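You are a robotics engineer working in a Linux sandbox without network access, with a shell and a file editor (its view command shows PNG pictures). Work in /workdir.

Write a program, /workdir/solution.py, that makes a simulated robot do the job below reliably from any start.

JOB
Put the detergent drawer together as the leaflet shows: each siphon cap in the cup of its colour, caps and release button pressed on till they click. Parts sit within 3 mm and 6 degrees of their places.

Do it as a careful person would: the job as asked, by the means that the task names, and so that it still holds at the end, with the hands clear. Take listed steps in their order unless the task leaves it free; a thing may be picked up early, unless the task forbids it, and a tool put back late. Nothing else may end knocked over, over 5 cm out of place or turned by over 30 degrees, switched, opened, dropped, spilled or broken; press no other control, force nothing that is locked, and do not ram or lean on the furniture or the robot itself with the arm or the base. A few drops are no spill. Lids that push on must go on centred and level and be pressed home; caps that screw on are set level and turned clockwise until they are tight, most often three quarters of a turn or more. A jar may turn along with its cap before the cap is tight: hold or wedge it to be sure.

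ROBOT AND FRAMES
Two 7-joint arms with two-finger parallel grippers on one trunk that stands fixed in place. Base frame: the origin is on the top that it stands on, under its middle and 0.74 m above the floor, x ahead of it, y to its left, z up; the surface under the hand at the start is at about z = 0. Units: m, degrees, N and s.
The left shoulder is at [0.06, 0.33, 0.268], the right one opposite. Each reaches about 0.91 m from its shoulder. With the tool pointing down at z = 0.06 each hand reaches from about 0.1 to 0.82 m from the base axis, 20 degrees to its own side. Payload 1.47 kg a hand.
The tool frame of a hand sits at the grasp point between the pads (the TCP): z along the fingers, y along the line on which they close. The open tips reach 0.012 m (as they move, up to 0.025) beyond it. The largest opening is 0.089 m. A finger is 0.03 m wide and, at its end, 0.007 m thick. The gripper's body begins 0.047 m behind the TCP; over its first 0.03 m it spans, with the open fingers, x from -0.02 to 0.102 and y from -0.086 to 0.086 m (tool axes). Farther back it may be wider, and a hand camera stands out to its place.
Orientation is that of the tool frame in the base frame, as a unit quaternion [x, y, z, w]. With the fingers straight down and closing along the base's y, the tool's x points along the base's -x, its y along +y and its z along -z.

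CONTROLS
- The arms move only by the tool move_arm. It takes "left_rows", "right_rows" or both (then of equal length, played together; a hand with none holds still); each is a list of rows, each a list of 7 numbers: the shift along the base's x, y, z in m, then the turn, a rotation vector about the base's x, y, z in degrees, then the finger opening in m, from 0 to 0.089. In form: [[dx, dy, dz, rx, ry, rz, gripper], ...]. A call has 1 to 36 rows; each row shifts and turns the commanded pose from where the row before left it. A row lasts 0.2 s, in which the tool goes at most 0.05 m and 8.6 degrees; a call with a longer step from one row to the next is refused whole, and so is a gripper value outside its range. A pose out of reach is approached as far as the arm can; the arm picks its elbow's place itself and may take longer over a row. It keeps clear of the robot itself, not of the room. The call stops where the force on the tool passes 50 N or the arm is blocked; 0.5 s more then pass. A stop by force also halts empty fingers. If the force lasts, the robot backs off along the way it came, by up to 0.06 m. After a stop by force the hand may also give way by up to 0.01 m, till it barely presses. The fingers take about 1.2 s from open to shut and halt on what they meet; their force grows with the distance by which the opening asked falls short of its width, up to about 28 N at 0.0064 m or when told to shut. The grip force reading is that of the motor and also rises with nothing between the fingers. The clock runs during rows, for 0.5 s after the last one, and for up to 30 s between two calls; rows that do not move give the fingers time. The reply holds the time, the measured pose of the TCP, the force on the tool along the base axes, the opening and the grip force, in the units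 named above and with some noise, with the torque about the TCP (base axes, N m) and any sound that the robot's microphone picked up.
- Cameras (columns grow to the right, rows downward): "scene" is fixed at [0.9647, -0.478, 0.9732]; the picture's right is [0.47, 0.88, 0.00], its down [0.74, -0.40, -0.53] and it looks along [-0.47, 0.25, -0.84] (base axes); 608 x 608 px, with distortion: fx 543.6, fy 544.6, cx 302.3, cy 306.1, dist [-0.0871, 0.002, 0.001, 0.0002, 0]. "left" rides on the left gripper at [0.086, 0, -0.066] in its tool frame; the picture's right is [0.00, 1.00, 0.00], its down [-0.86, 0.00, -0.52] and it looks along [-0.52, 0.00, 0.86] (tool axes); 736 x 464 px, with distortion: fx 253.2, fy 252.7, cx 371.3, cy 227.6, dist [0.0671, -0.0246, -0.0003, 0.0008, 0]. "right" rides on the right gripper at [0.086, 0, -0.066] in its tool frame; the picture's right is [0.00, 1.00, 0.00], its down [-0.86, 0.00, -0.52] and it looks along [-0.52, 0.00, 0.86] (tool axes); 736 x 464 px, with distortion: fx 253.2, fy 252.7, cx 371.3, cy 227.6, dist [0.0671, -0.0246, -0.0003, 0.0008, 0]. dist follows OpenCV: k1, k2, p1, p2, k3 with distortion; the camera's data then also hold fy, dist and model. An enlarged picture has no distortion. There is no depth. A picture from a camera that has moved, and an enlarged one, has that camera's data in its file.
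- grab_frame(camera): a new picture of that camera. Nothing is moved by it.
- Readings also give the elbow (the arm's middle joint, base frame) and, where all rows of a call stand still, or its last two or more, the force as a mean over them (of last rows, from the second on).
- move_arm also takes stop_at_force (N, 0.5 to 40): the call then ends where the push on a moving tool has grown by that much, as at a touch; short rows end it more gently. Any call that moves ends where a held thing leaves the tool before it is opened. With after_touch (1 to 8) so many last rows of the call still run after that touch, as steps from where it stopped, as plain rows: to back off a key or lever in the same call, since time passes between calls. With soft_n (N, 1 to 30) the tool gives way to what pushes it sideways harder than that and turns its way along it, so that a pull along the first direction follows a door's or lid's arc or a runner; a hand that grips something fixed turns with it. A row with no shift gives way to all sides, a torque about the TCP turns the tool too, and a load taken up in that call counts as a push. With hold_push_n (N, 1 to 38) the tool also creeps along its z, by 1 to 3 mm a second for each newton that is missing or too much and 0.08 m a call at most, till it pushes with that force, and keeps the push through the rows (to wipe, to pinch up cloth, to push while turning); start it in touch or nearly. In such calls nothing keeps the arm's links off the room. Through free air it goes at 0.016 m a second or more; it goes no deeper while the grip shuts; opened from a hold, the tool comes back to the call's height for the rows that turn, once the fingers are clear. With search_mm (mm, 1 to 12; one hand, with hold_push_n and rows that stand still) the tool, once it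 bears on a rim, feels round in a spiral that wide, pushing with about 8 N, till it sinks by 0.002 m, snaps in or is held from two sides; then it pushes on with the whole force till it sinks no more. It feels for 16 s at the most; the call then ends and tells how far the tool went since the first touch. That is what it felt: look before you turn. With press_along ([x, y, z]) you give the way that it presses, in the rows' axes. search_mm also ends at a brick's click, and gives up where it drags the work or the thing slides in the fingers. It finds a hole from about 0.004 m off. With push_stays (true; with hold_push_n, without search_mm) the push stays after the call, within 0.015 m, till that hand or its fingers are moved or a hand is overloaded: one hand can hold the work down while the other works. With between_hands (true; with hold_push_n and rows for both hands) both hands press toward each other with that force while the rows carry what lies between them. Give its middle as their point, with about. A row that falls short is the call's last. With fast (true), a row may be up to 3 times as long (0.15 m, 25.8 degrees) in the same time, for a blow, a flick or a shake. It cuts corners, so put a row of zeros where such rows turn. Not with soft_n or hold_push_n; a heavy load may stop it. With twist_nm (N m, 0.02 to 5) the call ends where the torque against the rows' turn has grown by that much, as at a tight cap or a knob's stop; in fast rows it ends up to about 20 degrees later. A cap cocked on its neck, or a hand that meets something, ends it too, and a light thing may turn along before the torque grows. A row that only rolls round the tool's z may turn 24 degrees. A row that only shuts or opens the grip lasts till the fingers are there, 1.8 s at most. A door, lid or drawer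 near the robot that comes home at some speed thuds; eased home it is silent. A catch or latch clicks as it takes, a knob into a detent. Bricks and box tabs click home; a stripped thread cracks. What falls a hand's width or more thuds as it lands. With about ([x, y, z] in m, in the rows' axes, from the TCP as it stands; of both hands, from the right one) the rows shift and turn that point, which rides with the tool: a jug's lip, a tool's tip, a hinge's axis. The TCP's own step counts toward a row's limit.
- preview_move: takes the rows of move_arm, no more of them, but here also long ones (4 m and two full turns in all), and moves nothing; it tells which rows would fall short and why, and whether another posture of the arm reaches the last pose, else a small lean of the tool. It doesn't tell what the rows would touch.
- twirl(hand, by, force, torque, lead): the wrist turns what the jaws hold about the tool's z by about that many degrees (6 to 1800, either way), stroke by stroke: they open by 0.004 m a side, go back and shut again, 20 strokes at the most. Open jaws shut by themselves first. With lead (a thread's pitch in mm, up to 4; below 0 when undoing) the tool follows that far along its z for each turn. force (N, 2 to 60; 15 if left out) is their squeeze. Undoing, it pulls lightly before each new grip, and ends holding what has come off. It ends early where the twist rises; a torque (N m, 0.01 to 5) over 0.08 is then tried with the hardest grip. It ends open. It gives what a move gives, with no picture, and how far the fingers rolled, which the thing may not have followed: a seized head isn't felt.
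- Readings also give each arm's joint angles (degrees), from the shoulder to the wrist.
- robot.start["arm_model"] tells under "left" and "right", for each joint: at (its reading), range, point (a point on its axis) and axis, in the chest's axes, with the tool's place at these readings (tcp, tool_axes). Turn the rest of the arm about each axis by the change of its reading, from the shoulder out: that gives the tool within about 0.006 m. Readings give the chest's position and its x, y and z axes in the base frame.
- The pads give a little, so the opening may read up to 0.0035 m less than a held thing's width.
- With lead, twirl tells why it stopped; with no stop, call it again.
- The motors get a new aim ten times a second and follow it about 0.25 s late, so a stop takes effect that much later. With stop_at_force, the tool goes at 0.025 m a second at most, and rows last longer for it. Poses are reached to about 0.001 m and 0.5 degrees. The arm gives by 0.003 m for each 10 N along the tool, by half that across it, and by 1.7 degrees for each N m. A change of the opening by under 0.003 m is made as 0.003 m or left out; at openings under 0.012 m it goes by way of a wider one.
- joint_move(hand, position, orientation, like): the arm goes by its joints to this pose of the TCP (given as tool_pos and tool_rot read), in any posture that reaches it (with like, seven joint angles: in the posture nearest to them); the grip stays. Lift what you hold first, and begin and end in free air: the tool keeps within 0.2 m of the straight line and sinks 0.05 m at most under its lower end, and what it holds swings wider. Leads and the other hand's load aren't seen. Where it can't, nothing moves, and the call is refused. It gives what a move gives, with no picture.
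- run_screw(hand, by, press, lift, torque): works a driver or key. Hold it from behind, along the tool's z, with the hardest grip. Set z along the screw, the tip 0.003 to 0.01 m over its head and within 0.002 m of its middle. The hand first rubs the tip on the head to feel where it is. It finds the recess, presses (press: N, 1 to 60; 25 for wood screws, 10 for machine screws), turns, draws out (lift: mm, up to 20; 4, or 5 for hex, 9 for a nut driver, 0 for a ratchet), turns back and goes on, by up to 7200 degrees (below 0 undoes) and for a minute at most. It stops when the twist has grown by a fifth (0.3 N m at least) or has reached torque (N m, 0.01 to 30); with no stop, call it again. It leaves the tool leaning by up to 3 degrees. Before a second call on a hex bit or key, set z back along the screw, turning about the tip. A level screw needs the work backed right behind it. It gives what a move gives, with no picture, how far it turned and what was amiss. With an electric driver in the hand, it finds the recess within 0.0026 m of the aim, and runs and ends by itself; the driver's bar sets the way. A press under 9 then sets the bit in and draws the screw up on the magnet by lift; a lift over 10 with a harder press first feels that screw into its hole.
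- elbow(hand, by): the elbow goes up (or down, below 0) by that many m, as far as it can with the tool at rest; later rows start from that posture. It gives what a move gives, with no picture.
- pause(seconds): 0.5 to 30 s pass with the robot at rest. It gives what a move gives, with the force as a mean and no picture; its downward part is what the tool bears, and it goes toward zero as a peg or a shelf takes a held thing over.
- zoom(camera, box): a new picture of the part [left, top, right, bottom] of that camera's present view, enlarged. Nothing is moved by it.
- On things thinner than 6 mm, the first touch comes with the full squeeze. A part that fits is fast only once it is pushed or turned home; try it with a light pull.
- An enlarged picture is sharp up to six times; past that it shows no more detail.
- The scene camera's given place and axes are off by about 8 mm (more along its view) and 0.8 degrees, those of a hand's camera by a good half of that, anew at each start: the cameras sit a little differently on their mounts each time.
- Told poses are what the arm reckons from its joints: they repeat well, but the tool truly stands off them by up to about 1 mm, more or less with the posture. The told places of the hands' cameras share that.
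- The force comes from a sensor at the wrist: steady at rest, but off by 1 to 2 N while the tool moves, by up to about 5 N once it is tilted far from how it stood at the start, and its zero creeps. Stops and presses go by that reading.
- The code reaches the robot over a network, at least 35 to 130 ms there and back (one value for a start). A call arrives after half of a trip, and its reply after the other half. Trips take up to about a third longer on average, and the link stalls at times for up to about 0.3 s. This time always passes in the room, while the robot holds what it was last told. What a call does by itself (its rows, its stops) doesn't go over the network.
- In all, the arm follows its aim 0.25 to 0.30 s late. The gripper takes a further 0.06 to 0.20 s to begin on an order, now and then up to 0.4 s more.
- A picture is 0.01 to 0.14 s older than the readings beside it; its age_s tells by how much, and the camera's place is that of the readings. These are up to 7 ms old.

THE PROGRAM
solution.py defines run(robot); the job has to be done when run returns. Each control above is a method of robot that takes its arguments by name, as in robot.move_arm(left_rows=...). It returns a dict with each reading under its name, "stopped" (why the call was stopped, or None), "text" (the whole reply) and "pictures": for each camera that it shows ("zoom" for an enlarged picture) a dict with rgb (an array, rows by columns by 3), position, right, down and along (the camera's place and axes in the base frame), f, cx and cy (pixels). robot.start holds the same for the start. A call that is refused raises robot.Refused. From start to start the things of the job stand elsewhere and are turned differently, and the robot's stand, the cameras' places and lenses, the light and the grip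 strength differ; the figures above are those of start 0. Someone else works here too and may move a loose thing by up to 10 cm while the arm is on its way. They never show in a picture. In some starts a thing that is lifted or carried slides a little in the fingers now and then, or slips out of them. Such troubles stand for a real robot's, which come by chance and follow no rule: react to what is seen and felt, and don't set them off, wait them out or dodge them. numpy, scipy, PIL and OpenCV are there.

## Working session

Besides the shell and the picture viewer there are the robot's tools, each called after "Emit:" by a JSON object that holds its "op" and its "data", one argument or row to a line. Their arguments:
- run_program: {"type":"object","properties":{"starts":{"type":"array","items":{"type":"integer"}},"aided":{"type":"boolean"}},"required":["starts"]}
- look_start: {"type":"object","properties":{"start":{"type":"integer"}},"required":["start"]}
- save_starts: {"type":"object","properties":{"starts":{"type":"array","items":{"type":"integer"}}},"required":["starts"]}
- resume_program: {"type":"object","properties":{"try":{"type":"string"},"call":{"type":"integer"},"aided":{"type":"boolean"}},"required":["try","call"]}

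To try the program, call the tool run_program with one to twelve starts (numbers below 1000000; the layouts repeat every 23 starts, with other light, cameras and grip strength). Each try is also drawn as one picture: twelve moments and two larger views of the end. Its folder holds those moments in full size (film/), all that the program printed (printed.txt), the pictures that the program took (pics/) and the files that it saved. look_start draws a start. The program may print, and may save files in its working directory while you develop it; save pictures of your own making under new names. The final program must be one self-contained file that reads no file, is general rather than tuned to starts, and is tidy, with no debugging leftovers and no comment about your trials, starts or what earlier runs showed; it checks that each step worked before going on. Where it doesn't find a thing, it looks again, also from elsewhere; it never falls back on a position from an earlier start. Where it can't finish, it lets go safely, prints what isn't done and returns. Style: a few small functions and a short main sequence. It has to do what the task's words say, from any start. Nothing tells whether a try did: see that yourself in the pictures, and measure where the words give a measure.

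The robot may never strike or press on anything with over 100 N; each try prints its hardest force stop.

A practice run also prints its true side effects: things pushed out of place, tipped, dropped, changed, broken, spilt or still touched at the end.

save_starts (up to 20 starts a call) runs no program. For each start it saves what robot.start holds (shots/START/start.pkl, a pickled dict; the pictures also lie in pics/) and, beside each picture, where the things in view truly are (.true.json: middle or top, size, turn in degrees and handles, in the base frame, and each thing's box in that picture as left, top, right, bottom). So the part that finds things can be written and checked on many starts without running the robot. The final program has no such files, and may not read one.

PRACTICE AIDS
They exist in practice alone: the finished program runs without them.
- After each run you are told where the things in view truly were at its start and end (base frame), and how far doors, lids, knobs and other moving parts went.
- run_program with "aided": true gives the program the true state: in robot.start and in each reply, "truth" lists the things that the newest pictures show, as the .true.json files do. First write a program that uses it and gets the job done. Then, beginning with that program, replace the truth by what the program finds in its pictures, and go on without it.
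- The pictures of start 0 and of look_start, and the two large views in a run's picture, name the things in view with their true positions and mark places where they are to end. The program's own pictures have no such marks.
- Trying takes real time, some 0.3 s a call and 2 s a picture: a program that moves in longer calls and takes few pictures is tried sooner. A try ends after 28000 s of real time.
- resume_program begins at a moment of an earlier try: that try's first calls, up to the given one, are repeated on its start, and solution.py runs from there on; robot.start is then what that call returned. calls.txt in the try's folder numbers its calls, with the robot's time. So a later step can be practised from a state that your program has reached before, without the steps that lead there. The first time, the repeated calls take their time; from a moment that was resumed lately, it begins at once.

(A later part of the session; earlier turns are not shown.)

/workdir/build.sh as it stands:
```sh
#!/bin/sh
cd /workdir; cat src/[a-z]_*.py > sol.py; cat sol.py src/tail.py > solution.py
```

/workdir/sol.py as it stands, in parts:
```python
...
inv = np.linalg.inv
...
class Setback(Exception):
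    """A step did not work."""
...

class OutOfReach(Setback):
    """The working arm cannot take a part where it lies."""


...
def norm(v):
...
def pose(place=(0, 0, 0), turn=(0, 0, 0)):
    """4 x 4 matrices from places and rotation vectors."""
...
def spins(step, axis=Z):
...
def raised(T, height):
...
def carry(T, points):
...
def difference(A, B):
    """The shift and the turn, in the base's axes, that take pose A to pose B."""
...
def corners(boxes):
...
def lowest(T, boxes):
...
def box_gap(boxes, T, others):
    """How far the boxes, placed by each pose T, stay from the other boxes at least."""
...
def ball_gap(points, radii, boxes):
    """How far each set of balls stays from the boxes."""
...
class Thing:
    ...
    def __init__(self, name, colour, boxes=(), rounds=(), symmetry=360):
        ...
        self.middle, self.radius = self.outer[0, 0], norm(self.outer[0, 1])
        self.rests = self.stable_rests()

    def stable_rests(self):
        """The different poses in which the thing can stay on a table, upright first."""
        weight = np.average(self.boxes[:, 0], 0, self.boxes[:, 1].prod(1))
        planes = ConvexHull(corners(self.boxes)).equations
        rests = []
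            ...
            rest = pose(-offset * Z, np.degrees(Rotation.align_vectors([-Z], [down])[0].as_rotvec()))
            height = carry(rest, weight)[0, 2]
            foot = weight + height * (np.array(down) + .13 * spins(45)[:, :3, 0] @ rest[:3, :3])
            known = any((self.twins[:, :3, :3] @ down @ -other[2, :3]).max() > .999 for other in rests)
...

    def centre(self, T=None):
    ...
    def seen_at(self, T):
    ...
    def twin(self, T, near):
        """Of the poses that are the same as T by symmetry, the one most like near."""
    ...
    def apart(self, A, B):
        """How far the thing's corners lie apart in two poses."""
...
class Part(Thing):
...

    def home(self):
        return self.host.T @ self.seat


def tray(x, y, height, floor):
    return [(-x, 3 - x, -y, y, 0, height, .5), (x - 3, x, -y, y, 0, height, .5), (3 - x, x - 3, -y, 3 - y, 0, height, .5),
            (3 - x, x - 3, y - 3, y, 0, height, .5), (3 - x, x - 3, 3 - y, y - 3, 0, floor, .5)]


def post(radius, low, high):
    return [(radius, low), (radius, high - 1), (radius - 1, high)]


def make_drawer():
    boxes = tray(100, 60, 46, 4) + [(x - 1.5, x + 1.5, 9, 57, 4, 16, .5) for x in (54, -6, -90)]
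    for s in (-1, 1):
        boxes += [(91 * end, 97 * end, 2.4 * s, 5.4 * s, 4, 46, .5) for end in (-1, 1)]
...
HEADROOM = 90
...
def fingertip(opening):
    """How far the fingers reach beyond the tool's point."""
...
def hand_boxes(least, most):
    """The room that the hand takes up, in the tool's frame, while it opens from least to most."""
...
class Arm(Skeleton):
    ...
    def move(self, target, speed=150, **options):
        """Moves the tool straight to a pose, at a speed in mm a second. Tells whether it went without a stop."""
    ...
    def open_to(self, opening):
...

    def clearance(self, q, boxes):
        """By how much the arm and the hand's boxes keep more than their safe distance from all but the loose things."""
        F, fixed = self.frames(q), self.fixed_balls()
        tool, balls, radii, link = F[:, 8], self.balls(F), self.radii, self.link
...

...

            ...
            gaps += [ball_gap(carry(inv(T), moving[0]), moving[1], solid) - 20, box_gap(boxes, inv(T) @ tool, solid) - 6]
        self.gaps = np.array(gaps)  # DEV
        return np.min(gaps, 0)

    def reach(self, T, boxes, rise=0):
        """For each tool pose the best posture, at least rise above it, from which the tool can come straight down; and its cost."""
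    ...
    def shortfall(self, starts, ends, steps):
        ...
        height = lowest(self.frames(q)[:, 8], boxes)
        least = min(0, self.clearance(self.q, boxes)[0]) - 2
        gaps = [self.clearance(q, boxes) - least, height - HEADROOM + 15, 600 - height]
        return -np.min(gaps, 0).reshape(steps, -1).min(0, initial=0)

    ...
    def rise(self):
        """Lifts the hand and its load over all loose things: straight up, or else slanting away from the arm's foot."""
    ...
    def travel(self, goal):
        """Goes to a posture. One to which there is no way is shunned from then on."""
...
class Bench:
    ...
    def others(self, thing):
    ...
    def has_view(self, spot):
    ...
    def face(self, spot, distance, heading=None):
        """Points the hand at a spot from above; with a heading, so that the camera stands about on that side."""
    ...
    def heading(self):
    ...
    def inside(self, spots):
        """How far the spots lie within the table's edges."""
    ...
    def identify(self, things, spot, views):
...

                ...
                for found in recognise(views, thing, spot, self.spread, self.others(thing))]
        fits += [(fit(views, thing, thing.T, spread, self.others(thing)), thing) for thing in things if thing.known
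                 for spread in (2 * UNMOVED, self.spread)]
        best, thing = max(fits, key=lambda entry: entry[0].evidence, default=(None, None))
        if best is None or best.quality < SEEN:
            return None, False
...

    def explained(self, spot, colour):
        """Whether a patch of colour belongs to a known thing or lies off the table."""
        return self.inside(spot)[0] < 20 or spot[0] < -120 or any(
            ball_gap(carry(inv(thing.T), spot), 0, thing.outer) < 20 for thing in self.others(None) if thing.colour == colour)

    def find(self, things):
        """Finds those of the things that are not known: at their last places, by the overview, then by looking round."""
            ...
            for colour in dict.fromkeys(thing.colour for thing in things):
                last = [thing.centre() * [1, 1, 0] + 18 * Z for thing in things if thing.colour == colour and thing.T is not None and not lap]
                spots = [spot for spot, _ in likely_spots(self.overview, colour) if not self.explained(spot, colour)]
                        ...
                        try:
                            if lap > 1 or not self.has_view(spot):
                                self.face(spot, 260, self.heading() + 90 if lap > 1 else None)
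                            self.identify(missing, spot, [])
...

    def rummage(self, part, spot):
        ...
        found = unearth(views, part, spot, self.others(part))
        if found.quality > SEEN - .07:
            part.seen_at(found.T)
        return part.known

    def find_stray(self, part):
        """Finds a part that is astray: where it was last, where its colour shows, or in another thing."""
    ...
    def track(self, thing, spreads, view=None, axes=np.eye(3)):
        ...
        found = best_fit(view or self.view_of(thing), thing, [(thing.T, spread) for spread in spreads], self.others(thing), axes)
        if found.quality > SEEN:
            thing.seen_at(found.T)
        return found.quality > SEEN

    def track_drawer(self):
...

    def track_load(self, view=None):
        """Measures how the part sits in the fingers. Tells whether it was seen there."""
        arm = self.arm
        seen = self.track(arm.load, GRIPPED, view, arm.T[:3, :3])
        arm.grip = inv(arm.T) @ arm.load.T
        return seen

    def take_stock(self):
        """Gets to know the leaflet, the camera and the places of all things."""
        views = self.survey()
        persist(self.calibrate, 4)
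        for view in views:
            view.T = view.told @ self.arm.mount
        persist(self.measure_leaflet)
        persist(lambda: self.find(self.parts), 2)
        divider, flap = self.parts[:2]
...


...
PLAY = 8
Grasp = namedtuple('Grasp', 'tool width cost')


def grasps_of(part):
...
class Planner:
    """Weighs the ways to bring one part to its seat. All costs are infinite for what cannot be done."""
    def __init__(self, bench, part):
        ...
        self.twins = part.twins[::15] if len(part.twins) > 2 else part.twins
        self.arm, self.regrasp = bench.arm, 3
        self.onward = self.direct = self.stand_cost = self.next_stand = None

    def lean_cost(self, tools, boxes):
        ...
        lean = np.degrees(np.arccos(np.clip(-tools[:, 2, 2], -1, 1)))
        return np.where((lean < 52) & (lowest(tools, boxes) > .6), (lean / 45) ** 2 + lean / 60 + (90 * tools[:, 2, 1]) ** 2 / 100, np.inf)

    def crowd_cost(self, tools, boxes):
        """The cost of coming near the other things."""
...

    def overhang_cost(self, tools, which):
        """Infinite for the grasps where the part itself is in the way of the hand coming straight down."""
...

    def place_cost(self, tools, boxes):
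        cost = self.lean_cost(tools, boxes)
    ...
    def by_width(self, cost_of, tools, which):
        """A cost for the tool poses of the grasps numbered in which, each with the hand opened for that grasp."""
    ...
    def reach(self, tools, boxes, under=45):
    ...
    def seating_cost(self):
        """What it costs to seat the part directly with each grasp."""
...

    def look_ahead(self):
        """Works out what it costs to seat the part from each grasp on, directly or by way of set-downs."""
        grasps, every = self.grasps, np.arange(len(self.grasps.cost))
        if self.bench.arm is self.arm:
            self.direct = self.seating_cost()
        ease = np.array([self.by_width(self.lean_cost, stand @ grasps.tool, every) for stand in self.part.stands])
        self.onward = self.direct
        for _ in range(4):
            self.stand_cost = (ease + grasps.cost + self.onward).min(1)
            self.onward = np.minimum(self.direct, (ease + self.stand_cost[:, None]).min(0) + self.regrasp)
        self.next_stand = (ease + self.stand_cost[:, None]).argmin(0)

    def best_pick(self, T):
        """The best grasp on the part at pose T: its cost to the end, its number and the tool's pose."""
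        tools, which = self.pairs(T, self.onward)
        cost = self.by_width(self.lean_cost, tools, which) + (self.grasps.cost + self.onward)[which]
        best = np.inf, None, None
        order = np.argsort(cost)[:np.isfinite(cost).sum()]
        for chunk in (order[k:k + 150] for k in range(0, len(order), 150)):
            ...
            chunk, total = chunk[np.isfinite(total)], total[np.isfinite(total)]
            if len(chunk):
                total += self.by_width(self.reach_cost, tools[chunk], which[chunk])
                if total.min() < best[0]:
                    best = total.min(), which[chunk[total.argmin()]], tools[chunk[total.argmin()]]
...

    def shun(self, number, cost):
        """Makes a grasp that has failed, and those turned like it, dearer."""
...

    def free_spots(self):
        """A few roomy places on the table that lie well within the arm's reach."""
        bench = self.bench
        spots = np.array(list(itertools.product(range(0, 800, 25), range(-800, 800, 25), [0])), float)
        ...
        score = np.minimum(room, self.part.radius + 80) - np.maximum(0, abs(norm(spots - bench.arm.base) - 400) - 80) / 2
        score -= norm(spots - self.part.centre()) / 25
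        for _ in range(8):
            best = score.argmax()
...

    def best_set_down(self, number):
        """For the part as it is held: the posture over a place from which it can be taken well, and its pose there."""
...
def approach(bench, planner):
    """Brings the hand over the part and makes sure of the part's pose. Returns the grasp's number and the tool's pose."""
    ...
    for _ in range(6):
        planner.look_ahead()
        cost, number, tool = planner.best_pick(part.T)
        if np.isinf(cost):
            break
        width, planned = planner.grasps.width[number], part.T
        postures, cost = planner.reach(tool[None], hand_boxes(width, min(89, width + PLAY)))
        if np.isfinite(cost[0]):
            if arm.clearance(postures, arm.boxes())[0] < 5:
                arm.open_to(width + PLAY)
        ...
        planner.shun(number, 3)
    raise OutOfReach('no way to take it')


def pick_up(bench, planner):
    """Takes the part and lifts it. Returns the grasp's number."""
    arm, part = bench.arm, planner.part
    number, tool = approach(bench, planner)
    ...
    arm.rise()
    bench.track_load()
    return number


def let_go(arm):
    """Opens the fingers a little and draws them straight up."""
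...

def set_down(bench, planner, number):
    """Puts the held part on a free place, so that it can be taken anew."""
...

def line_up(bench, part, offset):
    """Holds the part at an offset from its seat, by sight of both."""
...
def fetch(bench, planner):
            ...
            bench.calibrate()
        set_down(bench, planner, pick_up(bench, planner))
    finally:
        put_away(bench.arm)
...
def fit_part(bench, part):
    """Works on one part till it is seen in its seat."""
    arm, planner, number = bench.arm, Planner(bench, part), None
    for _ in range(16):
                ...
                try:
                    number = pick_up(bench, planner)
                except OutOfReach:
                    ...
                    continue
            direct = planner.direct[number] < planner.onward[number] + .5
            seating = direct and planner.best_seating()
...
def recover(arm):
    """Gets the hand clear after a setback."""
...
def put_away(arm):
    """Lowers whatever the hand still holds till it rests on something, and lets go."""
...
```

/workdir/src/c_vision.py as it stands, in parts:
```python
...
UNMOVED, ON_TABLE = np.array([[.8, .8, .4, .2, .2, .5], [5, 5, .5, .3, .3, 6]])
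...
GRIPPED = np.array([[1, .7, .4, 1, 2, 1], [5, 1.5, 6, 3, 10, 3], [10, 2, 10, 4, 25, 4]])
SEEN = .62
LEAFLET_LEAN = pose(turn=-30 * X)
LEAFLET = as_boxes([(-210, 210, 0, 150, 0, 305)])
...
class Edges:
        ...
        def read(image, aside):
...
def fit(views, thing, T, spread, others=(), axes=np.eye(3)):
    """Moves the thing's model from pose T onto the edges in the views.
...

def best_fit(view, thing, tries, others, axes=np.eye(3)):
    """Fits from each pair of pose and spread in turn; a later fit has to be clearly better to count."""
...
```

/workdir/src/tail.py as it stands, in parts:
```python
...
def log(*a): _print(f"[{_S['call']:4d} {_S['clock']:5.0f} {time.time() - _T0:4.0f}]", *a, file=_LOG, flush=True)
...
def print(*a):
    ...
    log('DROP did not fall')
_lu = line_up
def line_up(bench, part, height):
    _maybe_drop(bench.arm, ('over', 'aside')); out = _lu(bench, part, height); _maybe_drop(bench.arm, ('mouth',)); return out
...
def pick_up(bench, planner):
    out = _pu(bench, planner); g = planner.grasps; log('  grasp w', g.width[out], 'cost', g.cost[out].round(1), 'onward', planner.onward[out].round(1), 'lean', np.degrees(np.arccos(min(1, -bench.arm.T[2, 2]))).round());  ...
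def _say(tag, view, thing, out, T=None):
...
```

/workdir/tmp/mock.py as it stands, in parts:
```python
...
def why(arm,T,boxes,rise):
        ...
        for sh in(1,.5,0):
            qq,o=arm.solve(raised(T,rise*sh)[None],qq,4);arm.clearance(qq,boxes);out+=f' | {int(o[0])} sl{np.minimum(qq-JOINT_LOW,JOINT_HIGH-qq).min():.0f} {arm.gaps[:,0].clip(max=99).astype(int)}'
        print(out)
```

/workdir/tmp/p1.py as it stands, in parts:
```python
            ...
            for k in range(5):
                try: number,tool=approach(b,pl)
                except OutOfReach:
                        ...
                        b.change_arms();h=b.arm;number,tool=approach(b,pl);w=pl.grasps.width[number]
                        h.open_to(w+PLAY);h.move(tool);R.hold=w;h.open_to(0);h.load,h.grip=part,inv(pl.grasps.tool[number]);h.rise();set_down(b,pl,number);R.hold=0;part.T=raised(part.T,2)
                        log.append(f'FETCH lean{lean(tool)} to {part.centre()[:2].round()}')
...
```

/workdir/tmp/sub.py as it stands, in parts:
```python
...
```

```bash
cd /workdir && cp -r src src_bak_027 && cat > tmp/e.py <<'E'
from sub import *
# ---- robot: per-constraint gaps and a berth on the way
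sub(B,'''    def clearance(self, q, boxes):
        """By how much the arm and the hand's boxes keep more than their safe distance from all but the loose things."""
''','''    def gaps(self, q, boxes):
        """By how much the arm and the hand's boxes keep more than their safe distances: from the robot, then from the room."""
''')
sub(B,'''        self.gaps = np.array(gaps)  # DEV
        return np.min(gaps, 0)
''','''        return np.array(gaps)

    def clearance(self, q, boxes):
        return self.gaps(q, boxes).min(0)
''')
sub(B,'''        least = min(0, self.clearance(self.q, boxes)[0]) - 2
        gaps = [self.clearance(q, boxes) - least, height - HEADROOM + 15, 600 - height]
''','''        first, last = self.gaps(np.vstack([self.q, ends[-1]]), boxes).T
        least = np.minimum(first, last.clip(0, 18 * (np.arange(len(last)) > 3))) - 2
        gaps = [*self.gaps(q, boxes) - least[:, None], height - HEADROOM + 15, 600 - height]
''')
# ---- things
sub(A,'''        self.rests = self.stable_rests()

    def stable_rests(self):
        """The different poses in which the thing can stay on a table, upright first."""
        weight = np.average(self.boxes[:, 0], 0, self.boxes[:, 1].prod(1))
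''','''        self.weight = np.average(self.boxes[:, 0], 0, self.boxes[:, 1].prod(1))
        self.rests = self.stable_rests()

    def stable_rests(self):
        """The different poses in which the thing can stay on a table, upright first."""
''')
sub(A,'''            height = carry(rest, weight)[0, 2]
            foot = weight + height''','''            height = carry(rest, self.weight)[0, 2]
            foot = self.weight + height''')
sub(A,'''    def home(self):
        return self.host.T @ self.seat
''','''    def home(self):
        return self.host.T @ self.seat

    def falls(self):
        """The ways in which the part stays balanced or topples when let go at a tilt, as poses from first to last."""
        for frame in pose(turn=[0 * Z, 90 * Z, 90 * Y]):
            turns = pose(turn=np.arange(-180, 540)[:, None] * X) @ frame @ pose(-self.weight)
            heights = -lowest(turns, self.boxes)
            rolled = pose(np.c_[0 * heights, -np.radians(heights.cumsum()), heights]) @ turns
            crests = np.flatnonzero(np.diff(np.sign(np.diff(heights))) < 0) + 1
            for start in range(180, 540, 15):
                before, after = crests[crests <= start].max(), crests[crests > start].min()
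                end = before + heights[before:after].argmin()
                if end == start or before + 8 < start < after - 8:
                    yield rolled[np.linspace(start, end, 6).astype(int)]
''')
sub(A,'''class OutOfReach(Setback):
    """The working arm cannot take a part where it lies."""
''','''class OutOfReach(Setback):
    """The working arm does not reach a part where it lies."""
''')
# ---- planner
sub(E,'''        self.arm, self.regrasp = bench.arm, 3
        self.onward = self.direct = self.stand_cost = self.next_stand = None
''','''        self.arm, self.regrasp, self.daring, self.roomy = bench.arm, 3, False, False
        self.onward = self.direct = self.stand_cost = self.next_stand = None
        self.stands = [self.stand(np.array([rest]), 0) for rest in part.stands]

    def stand(self, poses, risk):
        """A way to put the part down, given by its poses from being let go till it lies still."""
        every = np.arange(len(self.grasps.cost))
        down, up = (self.by_width(self.lean_cost, T @ self.grasps.tool, every) for T in poses[[0, -1]])
        for T in poses[1:4]:
            live = np.flatnonzero(np.isfinite(down))
            down[live] += self.by_width(self.touch_cost, inv(T) @ poses[0] @ self.grasps.tool[live], live)
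        return Stand(*pose(-self.part.centre(poses[-1]) * [1, 1, 0]) @ poses[[0, -1]], down + risk, up)

    def dare(self):
        """From now on the part may also be balanced on an edge, or toppled."""
        self.stands += [self.stand(poses, 4 if (poses[0] == poses[-1]).all() else 8) for poses in self.part.falls()]
        self.daring = True
''')
sub(E,'''Grasp = namedtuple('Grasp', 'tool width cost')
''','''Grasp = namedtuple('Grasp', 'tool width cost')
Stand = namedtuple('Stand', 'first last down_cost up_cost')
''')
sub(E,'''        return np.where((lean < 52) & (lowest(tools, boxes) > .6), (lean / 45) ** 2 + lean / 60 + (90 * tools[:, 2, 1]) ** 2 / 100, np.inf)
''','''        height = lowest(tools, boxes)
        cost = (lean / 45) ** 2 + lean / 60 + (9 * tools[:, 2, 1]) ** 2 + 4 * (height < .6)
        return np.where((lean < 52) & (height > -1.2), cost, np.inf)
''')
between(E,"    def overhang_cost(","    def place_cost(",'''    def touch_cost(self, local, boxes):
        """Infinite for the tool poses in the part's frame at which the hand meets the part."""
        return np.where(box_gap(boxes, local, self.part.boxes) > 0, 0, np.inf)

    def overhang_cost(self, tools, which):
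        """Infinite for the grasps where the part itself is in the way of the hand coming straight down."""
        into_part = self.grasps.tool[which] @ inv(tools)
        return sum(self.by_width(self.touch_cost, into_part @ raised(tools, height), which) for height in (9, 20, 35))

''')
between(E,"    def look_ahead(","    def best_pick(",'''    def look_ahead(self):
        """Works out what it costs to seat the part from each grasp on, directly or by way of set-downs."""
        if self.bench.arm is self.arm:
            self.direct = self.seating_cost()
        _, _, down, up = map(np.array, zip(*self.stands))
        self.onward = self.direct
        for _ in range(4):
            self.stand_cost = (up + self.grasps.cost + self.onward).min(1)
            self.onward = np.minimum(self.direct, (down + self.stand_cost[:, None]).min(0) + self.regrasp)
        self.next_stand = (down + self.stand_cost[:, None]).argmin(0)

''')
sub(E,'''        """The best grasp on the part at pose T: its cost to the end, its number and the tool's pose."""
''','''        """The best grasp on the part at pose T: its cost to the end, its number and the tool's pose.

        roomy then tells whether the hand would have room for any grasp, within reach or not.
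        """
''')
sub(E,'''        best = np.inf, None, None
        order =''','''        best, self.roomy = (np.inf, None, None), False
        order =''')
sub(E,'''            if len(chunk):
                total +=''','''            if len(chunk):
                self.roomy = True
                total +=''')
sub(E,'''    def shun(self, number, cost):''','''    def held(self):
        """The number of the grasp that is most like the present hold."""
        arm = self.bench.arm
        shift, turn = difference(self.grasps.tool, inv(arm.grip))
        return (norm(shift) / 2 + norm(turn) + abs(self.grasps.width - arm.width)).argmin()

    def shun(self, number, cost):''')
between(E,"    def best_set_down(",None,'''    def best_set_down(self):
        """For the part as it is held: the posture over a place from which it can be taken well, and its first and last pose there."""
        arm, index = self.bench.arm, self.next_stand[self.held()]
        self.regrasp += 2
        self.look_ahead()
        best, good = (np.inf, None), min(self.stand_cost[index], 99) + 3
        for rank, spot in enumerate(self.free_spots()):
            firsts, lasts = (pose(spot) @ spins(30) @ T for T in self.stands[index][:2])
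            tools = firsts @ inv(arm.grip)
            boxes = np.vstack([hand_boxes(arm.width, min(89, arm.width + PLAY)), arm.boxes()[-1:]])
            postures, cost = arm.reach(tools, boxes)
            cost += 5 * self.crowd_cost(tools, boxes + [0 * Z, [4, 4, 0]]) + rank / 5
            for k in np.argsort(cost)[:np.isfinite(cost).sum()]:
                total = cost[k] + min(self.best_pick(lasts[k])[0], 99)
                if total < best[0]:
                    best = total, postures[k], firsts[k], lasts[k]
                good += .15
                if best[0] < good:
                    return best[1:]
        if best[1] is None:
            raise Setback('no place to put it down')
        return best[1:]
''')
# ---- scene
sub(C,"SEEN = .62\n","SEEN, EVIDENT = .62, 90\n")
sub(D,'''        fits += [(fit(views, thing, thing.T, spread, self.others(thing)), thing) for thing in things if thing.known
                 for spread in (2 * UNMOVED, self.spread)]
        best, thing = max(fits, key=lambda entry: entry[0].evidence, default=(None, None))
        if best is None or best.quality < SEEN:''','''        fits += [(fit(views, thing, thing.T, spread, self.others(thing)), thing) for thing in things if thing.known or thing.riders
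                 for spread in (2 * UNMOVED, self.spread)]
        best, thing = max(fits, key=lambda entry: entry[0].evidence, default=(None, None))
        if best is None or not convincing(best):''')
sub(C,'''def best_fit(view''','''def convincing(found):
    """Whether a fit shows the thing; where much of it is in view, a smaller share of its edges will do."""
    return found.quality > SEEN or found.quality > SEEN - .08 and found.evidence > 2 * EVIDENT


def best_fit(view''')
sub(D,'''        return self.inside(spot)[0] < 20 or spot[0] < -120 or any(
            ball_gap(carry(inv(thing.T), spot), 0, thing.outer) < 20 for thing in self.others(None) if thing.colour == colour)
''','''        things = [thing for thing in self.others(None) if thing.colour == colour and (self.drawer.known or thing not in self.drawer.riders)]
        return self.inside(spot)[0] < 20 or spot[0] < -120 or any(
            ball_gap(carry(inv(thing.T), spot), 0, thing.outer) < 20 for thing in things)
''')
sub(D,'''if thing.colour == colour and thing.T is not None and not lap]''','''if thing.colour == colour and thing.T is not None]''')
sub(D,'''                            if lap > 1 or not self.has_view(spot):
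                                self.face(spot, 260, self.heading() + 90 if lap > 1 else None)''','''                            if lap > 1 or not self.has_view(spot):
                                self.face(spot, 260, self.heading() + 90 if lap > 1 else None)''')
sub(D,'''        if found.quality > SEEN - .07:
            part.seen_at(found.T)''','''        if found.quality > SEEN - .07 and found.evidence > EVIDENT:
            part.seen_at(found.T)''')
sub(D,'''        if found.quality > SEEN:
            thing.seen_at(found.T)
        return found.quality > SEEN
''','''        if convincing(found):
            thing.seen_at(found.T)
        return convincing(found)
''')
between(D,"    def track_load(","    def take_stock(",'''    def track_load(self, view=None):
        """Measures how the part sits in the fingers, where it may also have swung round. Tells whether it was seen."""
        arm, part = self.arm, self.arm.load
        seen = self.track(part, GRIPPED, view, arm.T[:3, :3])
        if not seen:
            pad = arm.T @ pose((fingertip(arm.width) - 5) * Z)
            swung = pad @ pose(turn=np.arange(-90, 91, 30)[:, None] * Y) @ inv(pad) @ part.T
            view = self.view(carry(swung, corners(part.outer)).reshape(-1, 3), with_leaflet=True)
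            found = best_fit(view, part, [(T, GRIPPED[1]) for T in swung], self.others(part), arm.T[:3, :3])
            if seen := found.quality > SEEN + .1 and found.evidence > EVIDENT:
                part.seen_at(found.T)
        arm.grip = inv(arm.T) @ part.T
        return seen

''')
# ---- job
sub(F,'''        planner.look_ahead()
        cost, number, tool = planner.best_pick(part.T)
        if np.isinf(cost):
            break
''','''        planner.look_ahead()
        cost, number, tool = planner.best_pick(part.T)
        if np.isinf(cost):
            if planner.daring:
                break
            planner.dare()
            continue
''')
sub(F,'''    raise OutOfReach('no way to take it')
''','''    if planner.roomy:
        raise OutOfReach('it is out of reach')
    part.known, part.astray = False, True
    raise Setback('the fingers have no room to take it')
''')
sub(F,'''    """Takes the part and lifts it. Returns the grasp's number."""''','''    """Takes the part and lifts it."""''')
sub(F,'''    bench.track_load()
    return number
''','''    bench.track_load()
''')
between(F,"def set_down(","def line_up(",'''def set_down(bench, planner):
    """Puts the held part on a free place, so that it can be taken anew."""
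    arm, part = bench.arm, planner.part
    posture, target, last = planner.best_set_down()
    arm.travel(posture)
    for height in (12, 3):
        part.known = bench.track_load()
        height = height if part.known else 40
        arm.move(raised(part.twin(target, part.T) @ inv(arm.grip), height), 80)
    arm.move(raised(arm.T, -3 - height), 4 + height / 4, stop_at_force=2)
    part.T = part.twin(last, part.T)
    if part.apart(target, last) > 1:
        part.known, part.astray = False, True
    let_go(arm)


''')
sub(F,'''        set_down(bench, planner, pick_up(bench, planner))
''','''        pick_up(bench, planner)
        set_down(bench, planner)
''')
sub(F,'''    arm, planner, number = bench.arm, Planner(bench, part), None''','''    arm, planner = bench.arm, Planner(bench, part)''')
sub(F,'''                    number = pick_up(bench, planner)''','''                    pick_up(bench, planner)''')
sub(F,'''            direct = planner.direct[number]''','''            number = planner.held()
            direct = planner.direct[number]''')
sub(F,'''                set_down(bench, planner, number)''','''                set_down(bench, planner)''')
sub(TL,'''    out = _pu(bench, planner); g = planner.grasps;''','''    _pu(bench, planner); out = planner.held(); g = planner.grasps;''')
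E
python3 tmp/e.py && ./build.sh && cat > tmp/r5.py <<'E'
from mock import *
for i in eval(sys.argv[1]):
  R,b,P=setup(i);print('layout',i)
  for part in b.parts:
    if part.name in eval(sys.argv[2]):
        t0=time.process_time();pl=Planner(b,part);pl.look_ahead();g=pl.grasps;n=len(pl.stands);a=pl.stand_cost.round(1);t1=time.process_time()
        pl.dare();pl.look_ahead();print(' ',part.name,len(g.cost),a,'->',pl.stand_cost[:n].round(1),len(pl.stands),f'cpu {t1-t0:.1f} {time.process_time()-t1:.1f}')
        for k in range(n):
          if part.name in('divider','flap') or np.isinf(a[k]):
            s=k;txt=''
            for step in range(4):
                j=(pl.stands[s].up_cost+g.cost+pl.onward).argmin();txt+=f' | from {pl.stands[s].last[2,:3].round(2).tolist()} w{g.width[j]:.0f} c{g.cost[j]:.1f} lean{lean(pl.stands[s].last@g.tool[j])} low{lowest(pl.stands[s].last@g.tool[j],hand_boxes(g.width[j],g.width[j]+8)):.1f} at{g.tool[j][:3,3].round().tolist()}'
                if pl.direct[j]<pl.onward[j]+.5: txt+=f' seat lean{lean(g.tool[j])} {pl.direct[j]:.1f}';break
                s=pl.next_stand[j];txt+=f' down {pl.stands[s].first[2,:3].round(2).tolist()} lean{lean(pl.stands[s].first@g.tool[j])}'
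            print('    ',txt)
    part.T=part.home()
E
python3 tmp/r5.py "[0,7]" "['divider','flap','cover','front']"
```

```text
layout 0
  divider 2988 [19.2] -> [19.2] 69 cpu 1.2 2.2
      | from [0.0, 1.0, 0.0] w32 c7.6 lean45 low0.1 at[-0.0, 27.0, 59.0] seat lean45 5.9
  flap 5478 [inf] -> [23.2] 67 cpu 1.7 3.7
      | from [0.0, -1.0, 0.0] w24 c5.1 lean45 low-0.8 at[0.0, -26.0, 55.0] down [0.0, 0.0, 1.0] lean45 | from [0.0, 0.0, 1.0] w24 c2.0 lean0 low39.0 at[-0.0, 0.0, 64.0] seat lean0 1.7
  cover 4870 [1.8 inf inf inf] -> [ 1.8 15.9 15.9 22.1] 70 cpu 0.3 2.5
      | from [0.0, 0.85, -0.52] w6 c1.7 lean31 low5.1 at[4.0, 26.0, 23.0] down [0.0, 0.97, 0.26] lean15 | from [0.0, 0.0, 1.0] w6 c1.2 lean0 low4.7 at[4.0, 0.0, 30.0] seat lean0 0.6
      | from [0.0, -0.85, -0.52] w6 c1.7 lean31 low5.1 at[4.0, -26.0, 23.0] down [0.0, -0.97, 0.26] lean15 | from [0.0, -0.0, 1.0] w6 c1.2 lean0 low4.7 at[4.0, 0.0, 30.0] seat lean0 0.6
      | from [0.19, 0.0, -0.98] w53 c5.5 lean49 low8.3 at[26.0, -0.0, -13.0] down [0.97, 0.0, 0.26] lean45 | from [0.0, 0.0, 1.0] w6 c1.2 lean0 low4.7 at[4.0, 0.0, 30.0] seat lean0 0.6
  front 3886 [ 3.7 15.4 19.   inf] -> [ 3.7 15.4 19.  26.8] 63 cpu 0.9 3.5
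      | from [-0.0, 0.0, -1.0] w12 c4.7 lean45 low5.7 at[-6.0, -77.0, 23.0] down [0.0, -1.0, -0.0] lean45 | from [0.0, -1.0, -0.0] w19 c1.3 lean45 low56.7 at[-9.0, -16.0, 62.0] down [0.0, 0.0, 1.0] lean45 | from [0.0, 0.0, 1.0] w19 c1.9 lean0 low41.0 at[-10.0, 0.0, 66.0] seat lean0 1.8
layout 7
  divider 2988 [19.2] -> [19.2] 69 cpu 1.1 2.5
      | from [0.0, 1.0, 0.0] w32 c7.6 lean45 low0.1 at[-0.0, 27.0, 59.0] seat lean45 5.8
  flap 5478 [18.1] -> [18.1] 67 cpu 2.4 4.2
      | from [0.0, -1.0, 0.0] w24 c5.1 lean45 low-0.8 at[0.0, -26.0, 55.0] seat lean45 7.2
  cover 4870 [3.6 inf inf inf] -> [ 3.6 17.6 17.6 23.8] 70 cpu 0.3 2.2
      | from [0.0, 0.85, -0.52] w6 c1.7 lean31 low5.1 at[4.0, 26.0, 23.0] down [0.0, 0.97, 0.26] lean15 | from [0.0, 0.0, 1.0] w6 c1.4 lean0 low4.7 at[4.0, 6.0, 30.0] seat lean0 2.2
      | from [0.0, -0.85, -0.52] w6 c1.7 lean31 low5.1 at[4.0, -26.0, 23.0] down [0.0, -0.97, 0.26] lean15 | from [0.0, -0.0, 1.0] w6 c1.4 lean0 low4.7 at[4.0, 6.0, 30.0] seat lean0 2.2
      | from [0.19, 0.0, -0.98] w53 c5.5 lean49 low6.9 at[26.0, 0.0, -13.0] down [0.97, 0.0, 0.26] lean45 | from [0.0, 0.0, 1.0] w6 c1.4 lean0 low4.7 at[4.0, 6.0, 30.0] seat lean0 2.2
  front 3886 [12.9 24.6 28.2  inf] -> [12.9 24.6 28.2 36. ] 63 cpu 0.8 3.6
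      | from [-0.0, 0.0, -1.0] w12 c4.7 lean45 low5.7 at[-6.0, -77.0, 23.0] down [0.0, -1.0, -0.0] lean45 | from [0.0, -1.0, -0.0] w19 c1.3 lean45 low56.7 at[-9.0, -16.0, 62.0] down [0.0, 0.0, 1.0] lean45 | from [0.0, 0.0, 1.0] w12 c2.6 lean0 low42.9 at[-6.0, -64.0, 68.0] seat lean0 10.3
```

```bash
cd /workdir && cat > tmp/e.py <<'E'
from sub import *
sub(F,'''    if part.apart(target, last) > 1:
''','''    if not part.known or part.apart(target, last) > 1:
''')
sub(TL,'''_lu = line_up
''','''def _mess(bench, part, up):
    pl = Planner(bench, part); pl.dare(); log('MESS', part.name, up)
    wanted = [k for k, s in enumerate(pl.stands) if (s.last @ part.twins)[:, 2, :3].dot(up).max() > .97]
    goal = np.array([pl.stands[k].down_cost for k in wanted]); pl.seating_cost = lambda: goal.min(0)
    for _ in range(5):
        try:
            if not (part.known or bench.arm.load): bench.find_stray(part) if part.astray else bench.find([part])
            if not bench.arm.load: pick_up(bench, pl)
            n = pl.held(); final = pl.direct[n] < pl.onward[n] + .5
            if final: pl.next_stand[n] = wanted[goal[:, n].argmin()]
            set_down(bench, pl)
            if final: break
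        except Setback as e: log('mess setback', e); recover(bench.arm)
    part.known, part.astray = False, True; log('MESSED')
_fp = fit_part
def fit_part(bench, part):
    if _DROPS and part.name in _DROPS.get('mess', {}):
        ups = _DROPS['mess'][part.name]; _mess(bench, part, np.array(ups[int(os.getcwd().split('start')[-1]) % len(ups)]))
    try: _fp(bench, part)
    except Setback as e:
        if not _DROPS: raise
        print('not done:', e); put_away(bench.arm)
_lu = line_up
''')
E
python3 tmp/e.py && ./build.sh && echo "dict(seed=0,p=0,parts=[],phases=['lift'],mess={'divider':[[0,1,0]],'flap':[[0,1,0]],'cover':[[.19,0,-.98],[0,.85,-.52]],'front':[[0,0,-1],[-1,0,0],[.99,0,.16]]})" > tmp/drops.txt && sed -i 's/number,tool=approach(b,pl)/number,tool=approach(b,pl)/; s/set_down(b,pl,number)/set_down(b,pl)/g' tmp/p1.py && sed -i 's/arm.clearance(qq,boxes);out+=/gp=arm.gaps(qq,boxes);out+=/; s/{arm.gaps\[:,0\]/{gp[:,0]/' tmp/mock.py && (timeout 550 python3 tmp/p1.py "[2,10]" > tmp/o1.txt & timeout 550 python3 tmp/p1.py "[7,11]" > tmp/o2.txt; wait; cat tmp/o1.txt tmp/o2.txt | cut -c1-210)
```

```text
== layout 2 right drawer [ 335.06 -174.83] idle [-156.51  205.    380.  ] [ 46.53 -79.44  31.12 120.77  40.83 129.01  21.37]
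  divider    cpu  2.1 t  23 jm3 pick w32 lean0 c2.3 on0.6 | seat h0 lean0 | press [ 0. -0. 81.]
  flap       cpu  2.9 t  20 jm2 pick w24 lean0 c2.0 on1.6 | seat h6 lean0 | press [-0.  0. 79.]
  blue cup   cpu  1.2 t  27 jm2 pick w3 lean0 c1.7 on0.7 | seat h0 lean0 | press [-24.   0.  51.]
  green cup  cpu  1.4 t  26 jm2 pick w8 lean0 c2.4 on1.0 | seat h0 lean0 | press [13. -0. 51.]
  blue cap   cpu 18.2 t  56 jm7 pick w16 lean30 c2.1 on14.7 | down lean30 [ 325. -525.] | pick w16 lean45 c1.8 on9.4 | down lean45 [ 325. -525.] | pick w16 lean0 c1.5 on1.1 | seat h0 lean0 | press [ 0.  0. 69.]
  green cap  cpu 14.8 t  38 jm6 pick w16 lean45 c1.9 on7.2 | down lean45 [ 325. -525.] | pick w16 lean0 c1.5 on1.1 | seat h0 lean0 | press [ 0.  0. 69.]
  cover      cpu  0.9 t  30 jm7 pick w6 lean0 c1.2 on0.7 | seat h0 lean0 | press [ 4.  0. 43.]
  button     cpu 18.5 t  53 jm7 pick w18 lean0 c1.7 on16.4 | down lean0 [200. -25.] | pick w18 lean45 c3.7 on9.6 | down lean45 [200. -25.] | pick w18 lean0 c1.8 on1.1 | seat h3 lean0 | press [ 0.  0. 51.]
  front      cpu  1.8 t  22 jm2 pick w19 lean0 c1.9 on1.8 | seat h6 lean0 | press [-6.  0. 83.]
== layout 10 right drawer [ 358.4  -358.66] idle [-243.11  155.    380.  ] [ 104.11  -30.11   32.67  114.49   15.72   91.47 -106.45]
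  divider    cpu  2.0 t  22 jm2 pick w32 lean0 c2.3 on0.4 | seat h0 lean0 | press [ 0. -0. 81.]
  flap       cpu  3.3 t  21 jm2 pick w24 lean0 c2.0 on1.7 | seat h6 lean0 | press [-0.  0. 79.]
  blue cup   cpu  1.6 t  28 jm2 pick w3 lean0 c1.7 on0.8 | seat h0 lean0 | press [-24.   0.  51.]
  green cup  cpu  1.7 t  30 jm2 pick w8 lean0 c1.9 on1.6 | seat h0 lean0 | press [13.  0. 51.]
  blue cap   cpu 18.0 t  57 jm9 pick w16 lean0 c2.2 on13.8 | down lean0 [ 425. -625.] | pick w16 lean45 c1.8 on9.3 | down lean45 [ 425. -625.] | pick w16 lean0 c1.5 on1.1 | seat h0 lean0 | press [ 0.  0. 69.]
  green cap  cpu 21.2 t  55 jm8 pick w16 lean0 c1.7 on14.2 | down lean0 [ 300. -550.] | pick w16 lean45 c1.8 on9.8 | down lean45 [ 300. -550.] | pick w16 lean0 c1.5 on1.5 | seat h0 lean0 | press [ 0.  0. 69.]
  cover      cpu  5.7 t  40 jm5 pick w6 lean15 c1.4 on5.4 | down lean15 [250.  75.] | pick w6 lean0 c1.2 on1.1 | seat h0 lean0 | press [ 4.  0. 43.]
  button     cpu 37.6 t  74 jm6 pick w18 lean0 c1.7 on17.2 | down lean0 [225. -50.] | pick w18 lean0 c1.7 on21.1 | down lean0 [225. -50.] | pick w18 lean0 c1.7 on25.1 | down lean0 [225. -50.] | pick w18 lean0 c
  front      cpu  1.4 t  25 jm3 pick w12 lean0 c3.1 on0.9 | seat h3 lean0 | press [-6.  0. 83.]
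== layout 7 left drawer [277.25 412.31] idle [-243.11 -155.    380.  ] [ 104.11  -30.11   32.67  114.49   15.72   91.47 -106.45]
  divider    cpu  2.1 t  25 jm3 pick w32 lean0 c2.3 on1.1 | seat h0 lean0 | press [ 0.  0. 81.]
  flap       cpu  2.9 t  21 jm2 pick w24 lean0 c2.0 on1.9 | seat h6 lean0 | press [ 0.  0. 79.]
  blue cup   cpu  2.4 t  44 jm5 pick w3 lean15 c1.7 on6.4 | down lean15 [ 200. -125.] | pick w3 lean0 c1.7 on1.5 | seat h0 lean0 | press [38.  0. 57.]
  green cup  cpu  1.5 t  27 jm2 pick w8 lean0 c1.9 on1.5 | seat h0 lean0 | press [13.  0. 51.]
  blue cap   cpu 16.3 t  62 jm9 pick w16 lean0 c1.7 on22.7 | down lean0 [375. 225.] | pick w16 lean45 c1.8 on17.4 | down lean45 [375. 225.] | pick w16 lean0 c1.5 on8.8 | seat h0 lean0 | press [ 0. -0. 69.]
  green cap  cpu 12.1 t  43 jm7 pick w16 lean45 c1.9 on8.8 | down lean45 [375. 225.] | pick w16 lean0 c1.5 on1.4 | seat h3 lean0 | press [ 0.  0. 69.]
  cover      cpu  1.3 t  24 jm4 pick w6 lean0 c1.4 on1.7 | seat h0 lean0 | press [ 4.  0. 43.]
  button     cpu 18.5 t  42 jm8 pick w18 lean45 c3.8 on8.9 | down lean45 [500. 400.] | pick w18 lean0 c1.8 on1.5 | seat h3 lean0 | press [ 0.  0. 51.]
  front      cpu  1.3 t  30 jm5 pick w12 lean0 c2.6 on9.9 | seat h6 lean0 | press [ -6. -49.  83.]
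== layout 11 right drawer [ 329.56 -239.61] idle [-243.11  155.    380.  ] [ 104.11  -30.11   32.67  114.49   15.72   91.47 -106.45]
  divider    cpu  2.0 t  22 jm2 pick w32 lean0 c2.3 on0.6 | seat h0 lean0 | press [ 0.  0. 81.]
  flap       cpu  2.9 t  21 jm2 pick w24 lean0 c2.0 on1.5 | seat h6 lean0 | press [ 0.  0. 79.]
  blue cup   cpu  1.3 t  25 jm2 pick w3 lean0 c1.7 on1.0 | seat h0 lean0 | press [38.  0. 57.]
  green cup  cpu  1.3 t  26 jm2 pick w8 lean0 c1.9 on1.3 | seat h0 lean0 | press [13. -0. 51.]
  blue cap   cpu 26.2 t  58 jm10 pick w16 lean0 c2.1 on21.5 | down lean0 [225.  50.] | pick w16 lean45 c1.8 on17.2 | down lean45 [225.  50.] | pick w16 lean0 c1.7 on2.2 | seat h0 lean0 | press [-0.  0. 69.]
  green cap  cpu 15.6 t  42 jm8 pick w16 lean45 c1.9 on8.6 | down lean45 [ 475. -550.] | pick w16 lean0 c1.5 on1.3 | seat h0 lean0 | press [ 0.  0. 69.]
  cover      cpu  1.9 t  43 jm5 pick w6 lean15 c1.4 on5.6 | down lean15 [ 375. -500.] | pick w6 lean0 c1.2 on1.6 | seat h0 lean0 | press [ 4.  0. 43.]
  button     cpu 26.2 t  64 jm11 pick w18 lean45 c1.9 on18.1 | down lean45 [ 375. -425.] | pick w18 lean45 c3.7 on10.0 | down lean45 [ 375. -425.] | pick w18 lean0 c1.8 on1.5 | seat h3 lean0 | press [-0. -0. 51
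  front      cpu  1.5 t  23 jm2 pick w12 lean0 c2.6 on2.1 | seat h6 lean0 | press [ -6. -49.  83.]
```

```bash
cd /workdir && cat > tmp/r6.py <<'E'
from mock import *
R,b,P=setup(10);arm=b.arm
for p in b.parts[:7]: p.T=p.home()
part=P['button'];pl=Planner(b,part);print(part.T.round(2))
bp=pl.best_pick
def spy(T):
    o=bp(T);print('   best_pick',part.centre(T).round(),T[:3,2].round(2),round(o[0],1),o[1] is not None and (lean(o[2]),pl.onward[o[1]].round(1)),'stand',pl.stand_cost.round(1));return o
pl.best_pick=spy
for k in range(3):
    number,tool=approach(b,pl);w=pl.grasps.width[number]
    arm.open_to(w+PLAY);arm.move(tool);R.hold=w;arm.open_to(0);arm.load,arm.grip=part,inv(pl.grasps.tool[number]);arm.rise()
    print('pick',number,pl.held(),lean(tool),pl.next_stand[number],pl.next_stand[pl.held()])
    set_down(b,pl);R.hold=0;print('down',part.centre(),part.T[:3,2])
E
python3 tmp/r6.py | cut -c1-150 | awk 'NR<60'
```

```text
[[   0.     -0.29    0.96  320.57]
 [   0.      0.96    0.29 -166.8 ]
 [  -1.      0.      0.      9.  ]
 [   0.      0.      0.      1.  ]]
   best_pick [ 333. -163.    9.] [0.96 0.29 0.  ] 20.9 (0, np.float64(17.9)) stand [ 4.5 14.9 27.1]
pick 1137 1137 0 1 1
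   best_pick [225. -50.   9.] [-0.5   0.87  0.  ] 18.2 (45, np.float64(11.3)) stand [ 4.5 16.9 31.1]
down [225. -50.   9.] [-0.5   0.87  0.  ]
   best_pick [225. -50.   9.] [-0.5   0.87  0.  ] 17.6 (45, np.float64(11.2)) stand [ 4.5 16.8 31.1]
pick 344 344 45 0 0
   best_pick [225. -50.  13.] [0. 0. 1.] 4.3 (0, np.float64(2.1)) stand [ 3.9 18.2 34.5]
down [225. -50.  13.] [0. 0. 1.]
   best_pick [225. -50.  13.] [0. 0. 1.] 4.4 (0, np.float64(2.2)) stand [ 4.  18.3 34.6]
pick 473 473 0 0 0
   best_pick [225. -50.  13.] [0. 0. 1.] 4.2 (0, np.float64(2.2)) stand [ 3.9 20.3 38.5]
down [225. -50.  13.] [0. 0. 1.]
```

```bash
cd /workdir && cat > tmp/r7.py <<'E'
from mock import *
_bp=Planner.best_pick
def spy(pl,T):
    o=_bp(pl,T);part=pl.part
    if part.name=='button':print('   best_pick',part.centre(T).round(),T[:3,2].round(2),round(o[0],1),o[1] is not None and (lean(o[2]),pl.onward[o[1]].round(1)),'stand',pl.stand_cost.round(1),len(pl.bench.arm.barred))
    return o
Planner.best_pick=spy
exec(open('tmp/p1.py').read())
E
python3 tmp/r7.py "[10]" | cut -c1-150 | grep -v "cup\|cap\|divider\|flap" | head -40
```

```text
== layout 10 right drawer [ 358.4  -358.66] idle [-243.11  155.    380.  ] [ 104.11  -30.11   32.67  114.49   15.72   91.47 -106.45]
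  cover      cpu  5.4 t  40 jm5 pick w6 lean15 c1.4 on5.4 | down lean15 [250.  75.] | pick w6 lean0 c1.2 on1.1 | seat h0 lean0 | press [ 4.  0. 43.]
   best_pick [ 333. -163.    9.] [0.96 0.29 0.  ] 20.1 (0, np.float64(17.2)) stand [ 3.8 14.2 26.4] 0
   best_pick [225. -50.   9.] [0.87 0.5  0.  ] 23.1 (0, np.float64(21.0)) stand [ 3.6 16.  30.2] 0
   best_pick [225. -50.   9.] [ 1. -0.  0.] 23.3 (0, np.float64(21.0)) stand [ 3.6 16.  30.2] 0
   best_pick [225. -50.   9.] [ 0.87 -0.5   0.  ] 17.3 (45, np.float64(10.4)) stand [ 3.6 16.  30.2] 0
   best_pick [225. -50.  11.] [ 0.87 -0.5   0.  ] 23.2 (0, np.float64(21.1)) stand [ 3.7 16.1 30.3] 0
   best_pick [225. -50.   9.] [ 0.87 -0.5   0.  ] 19.3 (45, np.float64(12.5)) stand [ 3.7 18.1 34.3] 0
   best_pick [225. -50.  11.] [ 0.87 -0.5   0.  ] 27.2 (0, np.float64(25.1)) stand [ 3.7 18.1 34.3] 0
   best_pick [225. -50.   9.] [ 0.87 -0.5   0.  ] 21.3 (45, np.float64(14.5)) stand [ 3.7 20.1 38.3] 0
   best_pick [225. -50.  11.] [ 0.87 -0.5   0.  ] 31.2 (0, np.float64(29.1)) stand [ 3.7 20.1 38.3] 0
   best_pick [225. -50.   9.] [ 0.87 -0.5   0.  ] 23.3 (45, np.float64(16.5)) stand [ 3.7 22.1 42.3] 0
   best_pick [225. -50.  11.] [ 0.87 -0.5   0.  ] 35.2 (0, np.float64(33.1)) stand [ 3.7 22.1 42.3] 0
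   best_pick [225. -50.   9.] [ 0.87 -0.5   0.  ] 25.3 (45, np.float64(18.5)) stand [ 3.7 24.1 46.3] 0
  button     cpu 40.1 t  74 jm6 pick w18 lean0 c1.7 on17.2 | down lean0 [225. -50.] | pick w18 lean0 c1.7 on21.1 | down lean0 [225. -50.] | pick w18 l
  front      cpu  1.4 t  25 jm3 pick w12 lean0 c3.1 on0.9 | seat h3 lean0 | press [-6.  0. 83.]
```

```bash
cd /workdir && cat > tmp/e.py <<'E'
from sub import *
sub(E,'''        self.stands = [self.stand(np.array([rest]), 0) for rest in part.stands]
''','''        self.stands, self.used = [self.stand(np.array([rest]), 0) for rest in part.stands], []
''')
sub(E,'''    def free_spots(self):
        """A few roomy places on the table that lie well within the arm's reach."""
''','''    def free_spots(self, shunned):
        """A few roomy places on the table that lie well within the arm's reach."""
''')
sub(E,'''        score -= norm(spots - self.part.centre()) / 25
''','''        score -= norm(spots - self.part.centre()) / 25 + sum(50 * (norm(spots - spot) < 60) for spot in shunned)
''')
sub(E,'''enumerate(self.free_spots()):''','''enumerate(self.free_spots([spot for spot, used in self.used if used == index])):''')
sub(E,'''                if best[0] < good:
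                    return best[1:]
        if best[1] is None:
            raise Setback('no place to put it down')
        return best[1:]
''','''                if best[0] < good:
                    break
            if best[0] < good:
                break
        if best[1] is None:
            raise Setback('no place to put it down')
        self.used.append((self.part.centre(best[3]) * [1, 1, 0], index))
        return best[1:]
''')
E
python3 tmp/e.py && ./build.sh && python3 tmp/p1.py "[10]" | cut -c1-250 | tail -3
```

```text
  cover      cpu  5.8 t  40 jm5 pick w6 lean15 c1.4 on5.4 | down lean15 [250.  75.] | pick w6 lean0 c1.2 on1.1 | seat h0 lean0 | press [ 4.  0. 43.]
  button     cpu 36.9 t  77 jm14 pick w18 lean0 c1.7 on17.2 | down lean0 [225. -50.] | pick w18 lean0 c1.7 on21.1 | down lean0 [225.  25.] | pick w18 lean45 c3.7 on12.6 | down lean45 [225.  25.] | pick w18 lean0 c1.8 on2.3 | seat h3 lean0 | press [ 0
  front      cpu  4.8 t  28 jm5 pick w12 lean0 c3.1 on2.4 | seat h3 lean0 | press [-6.  0. 83.]
```

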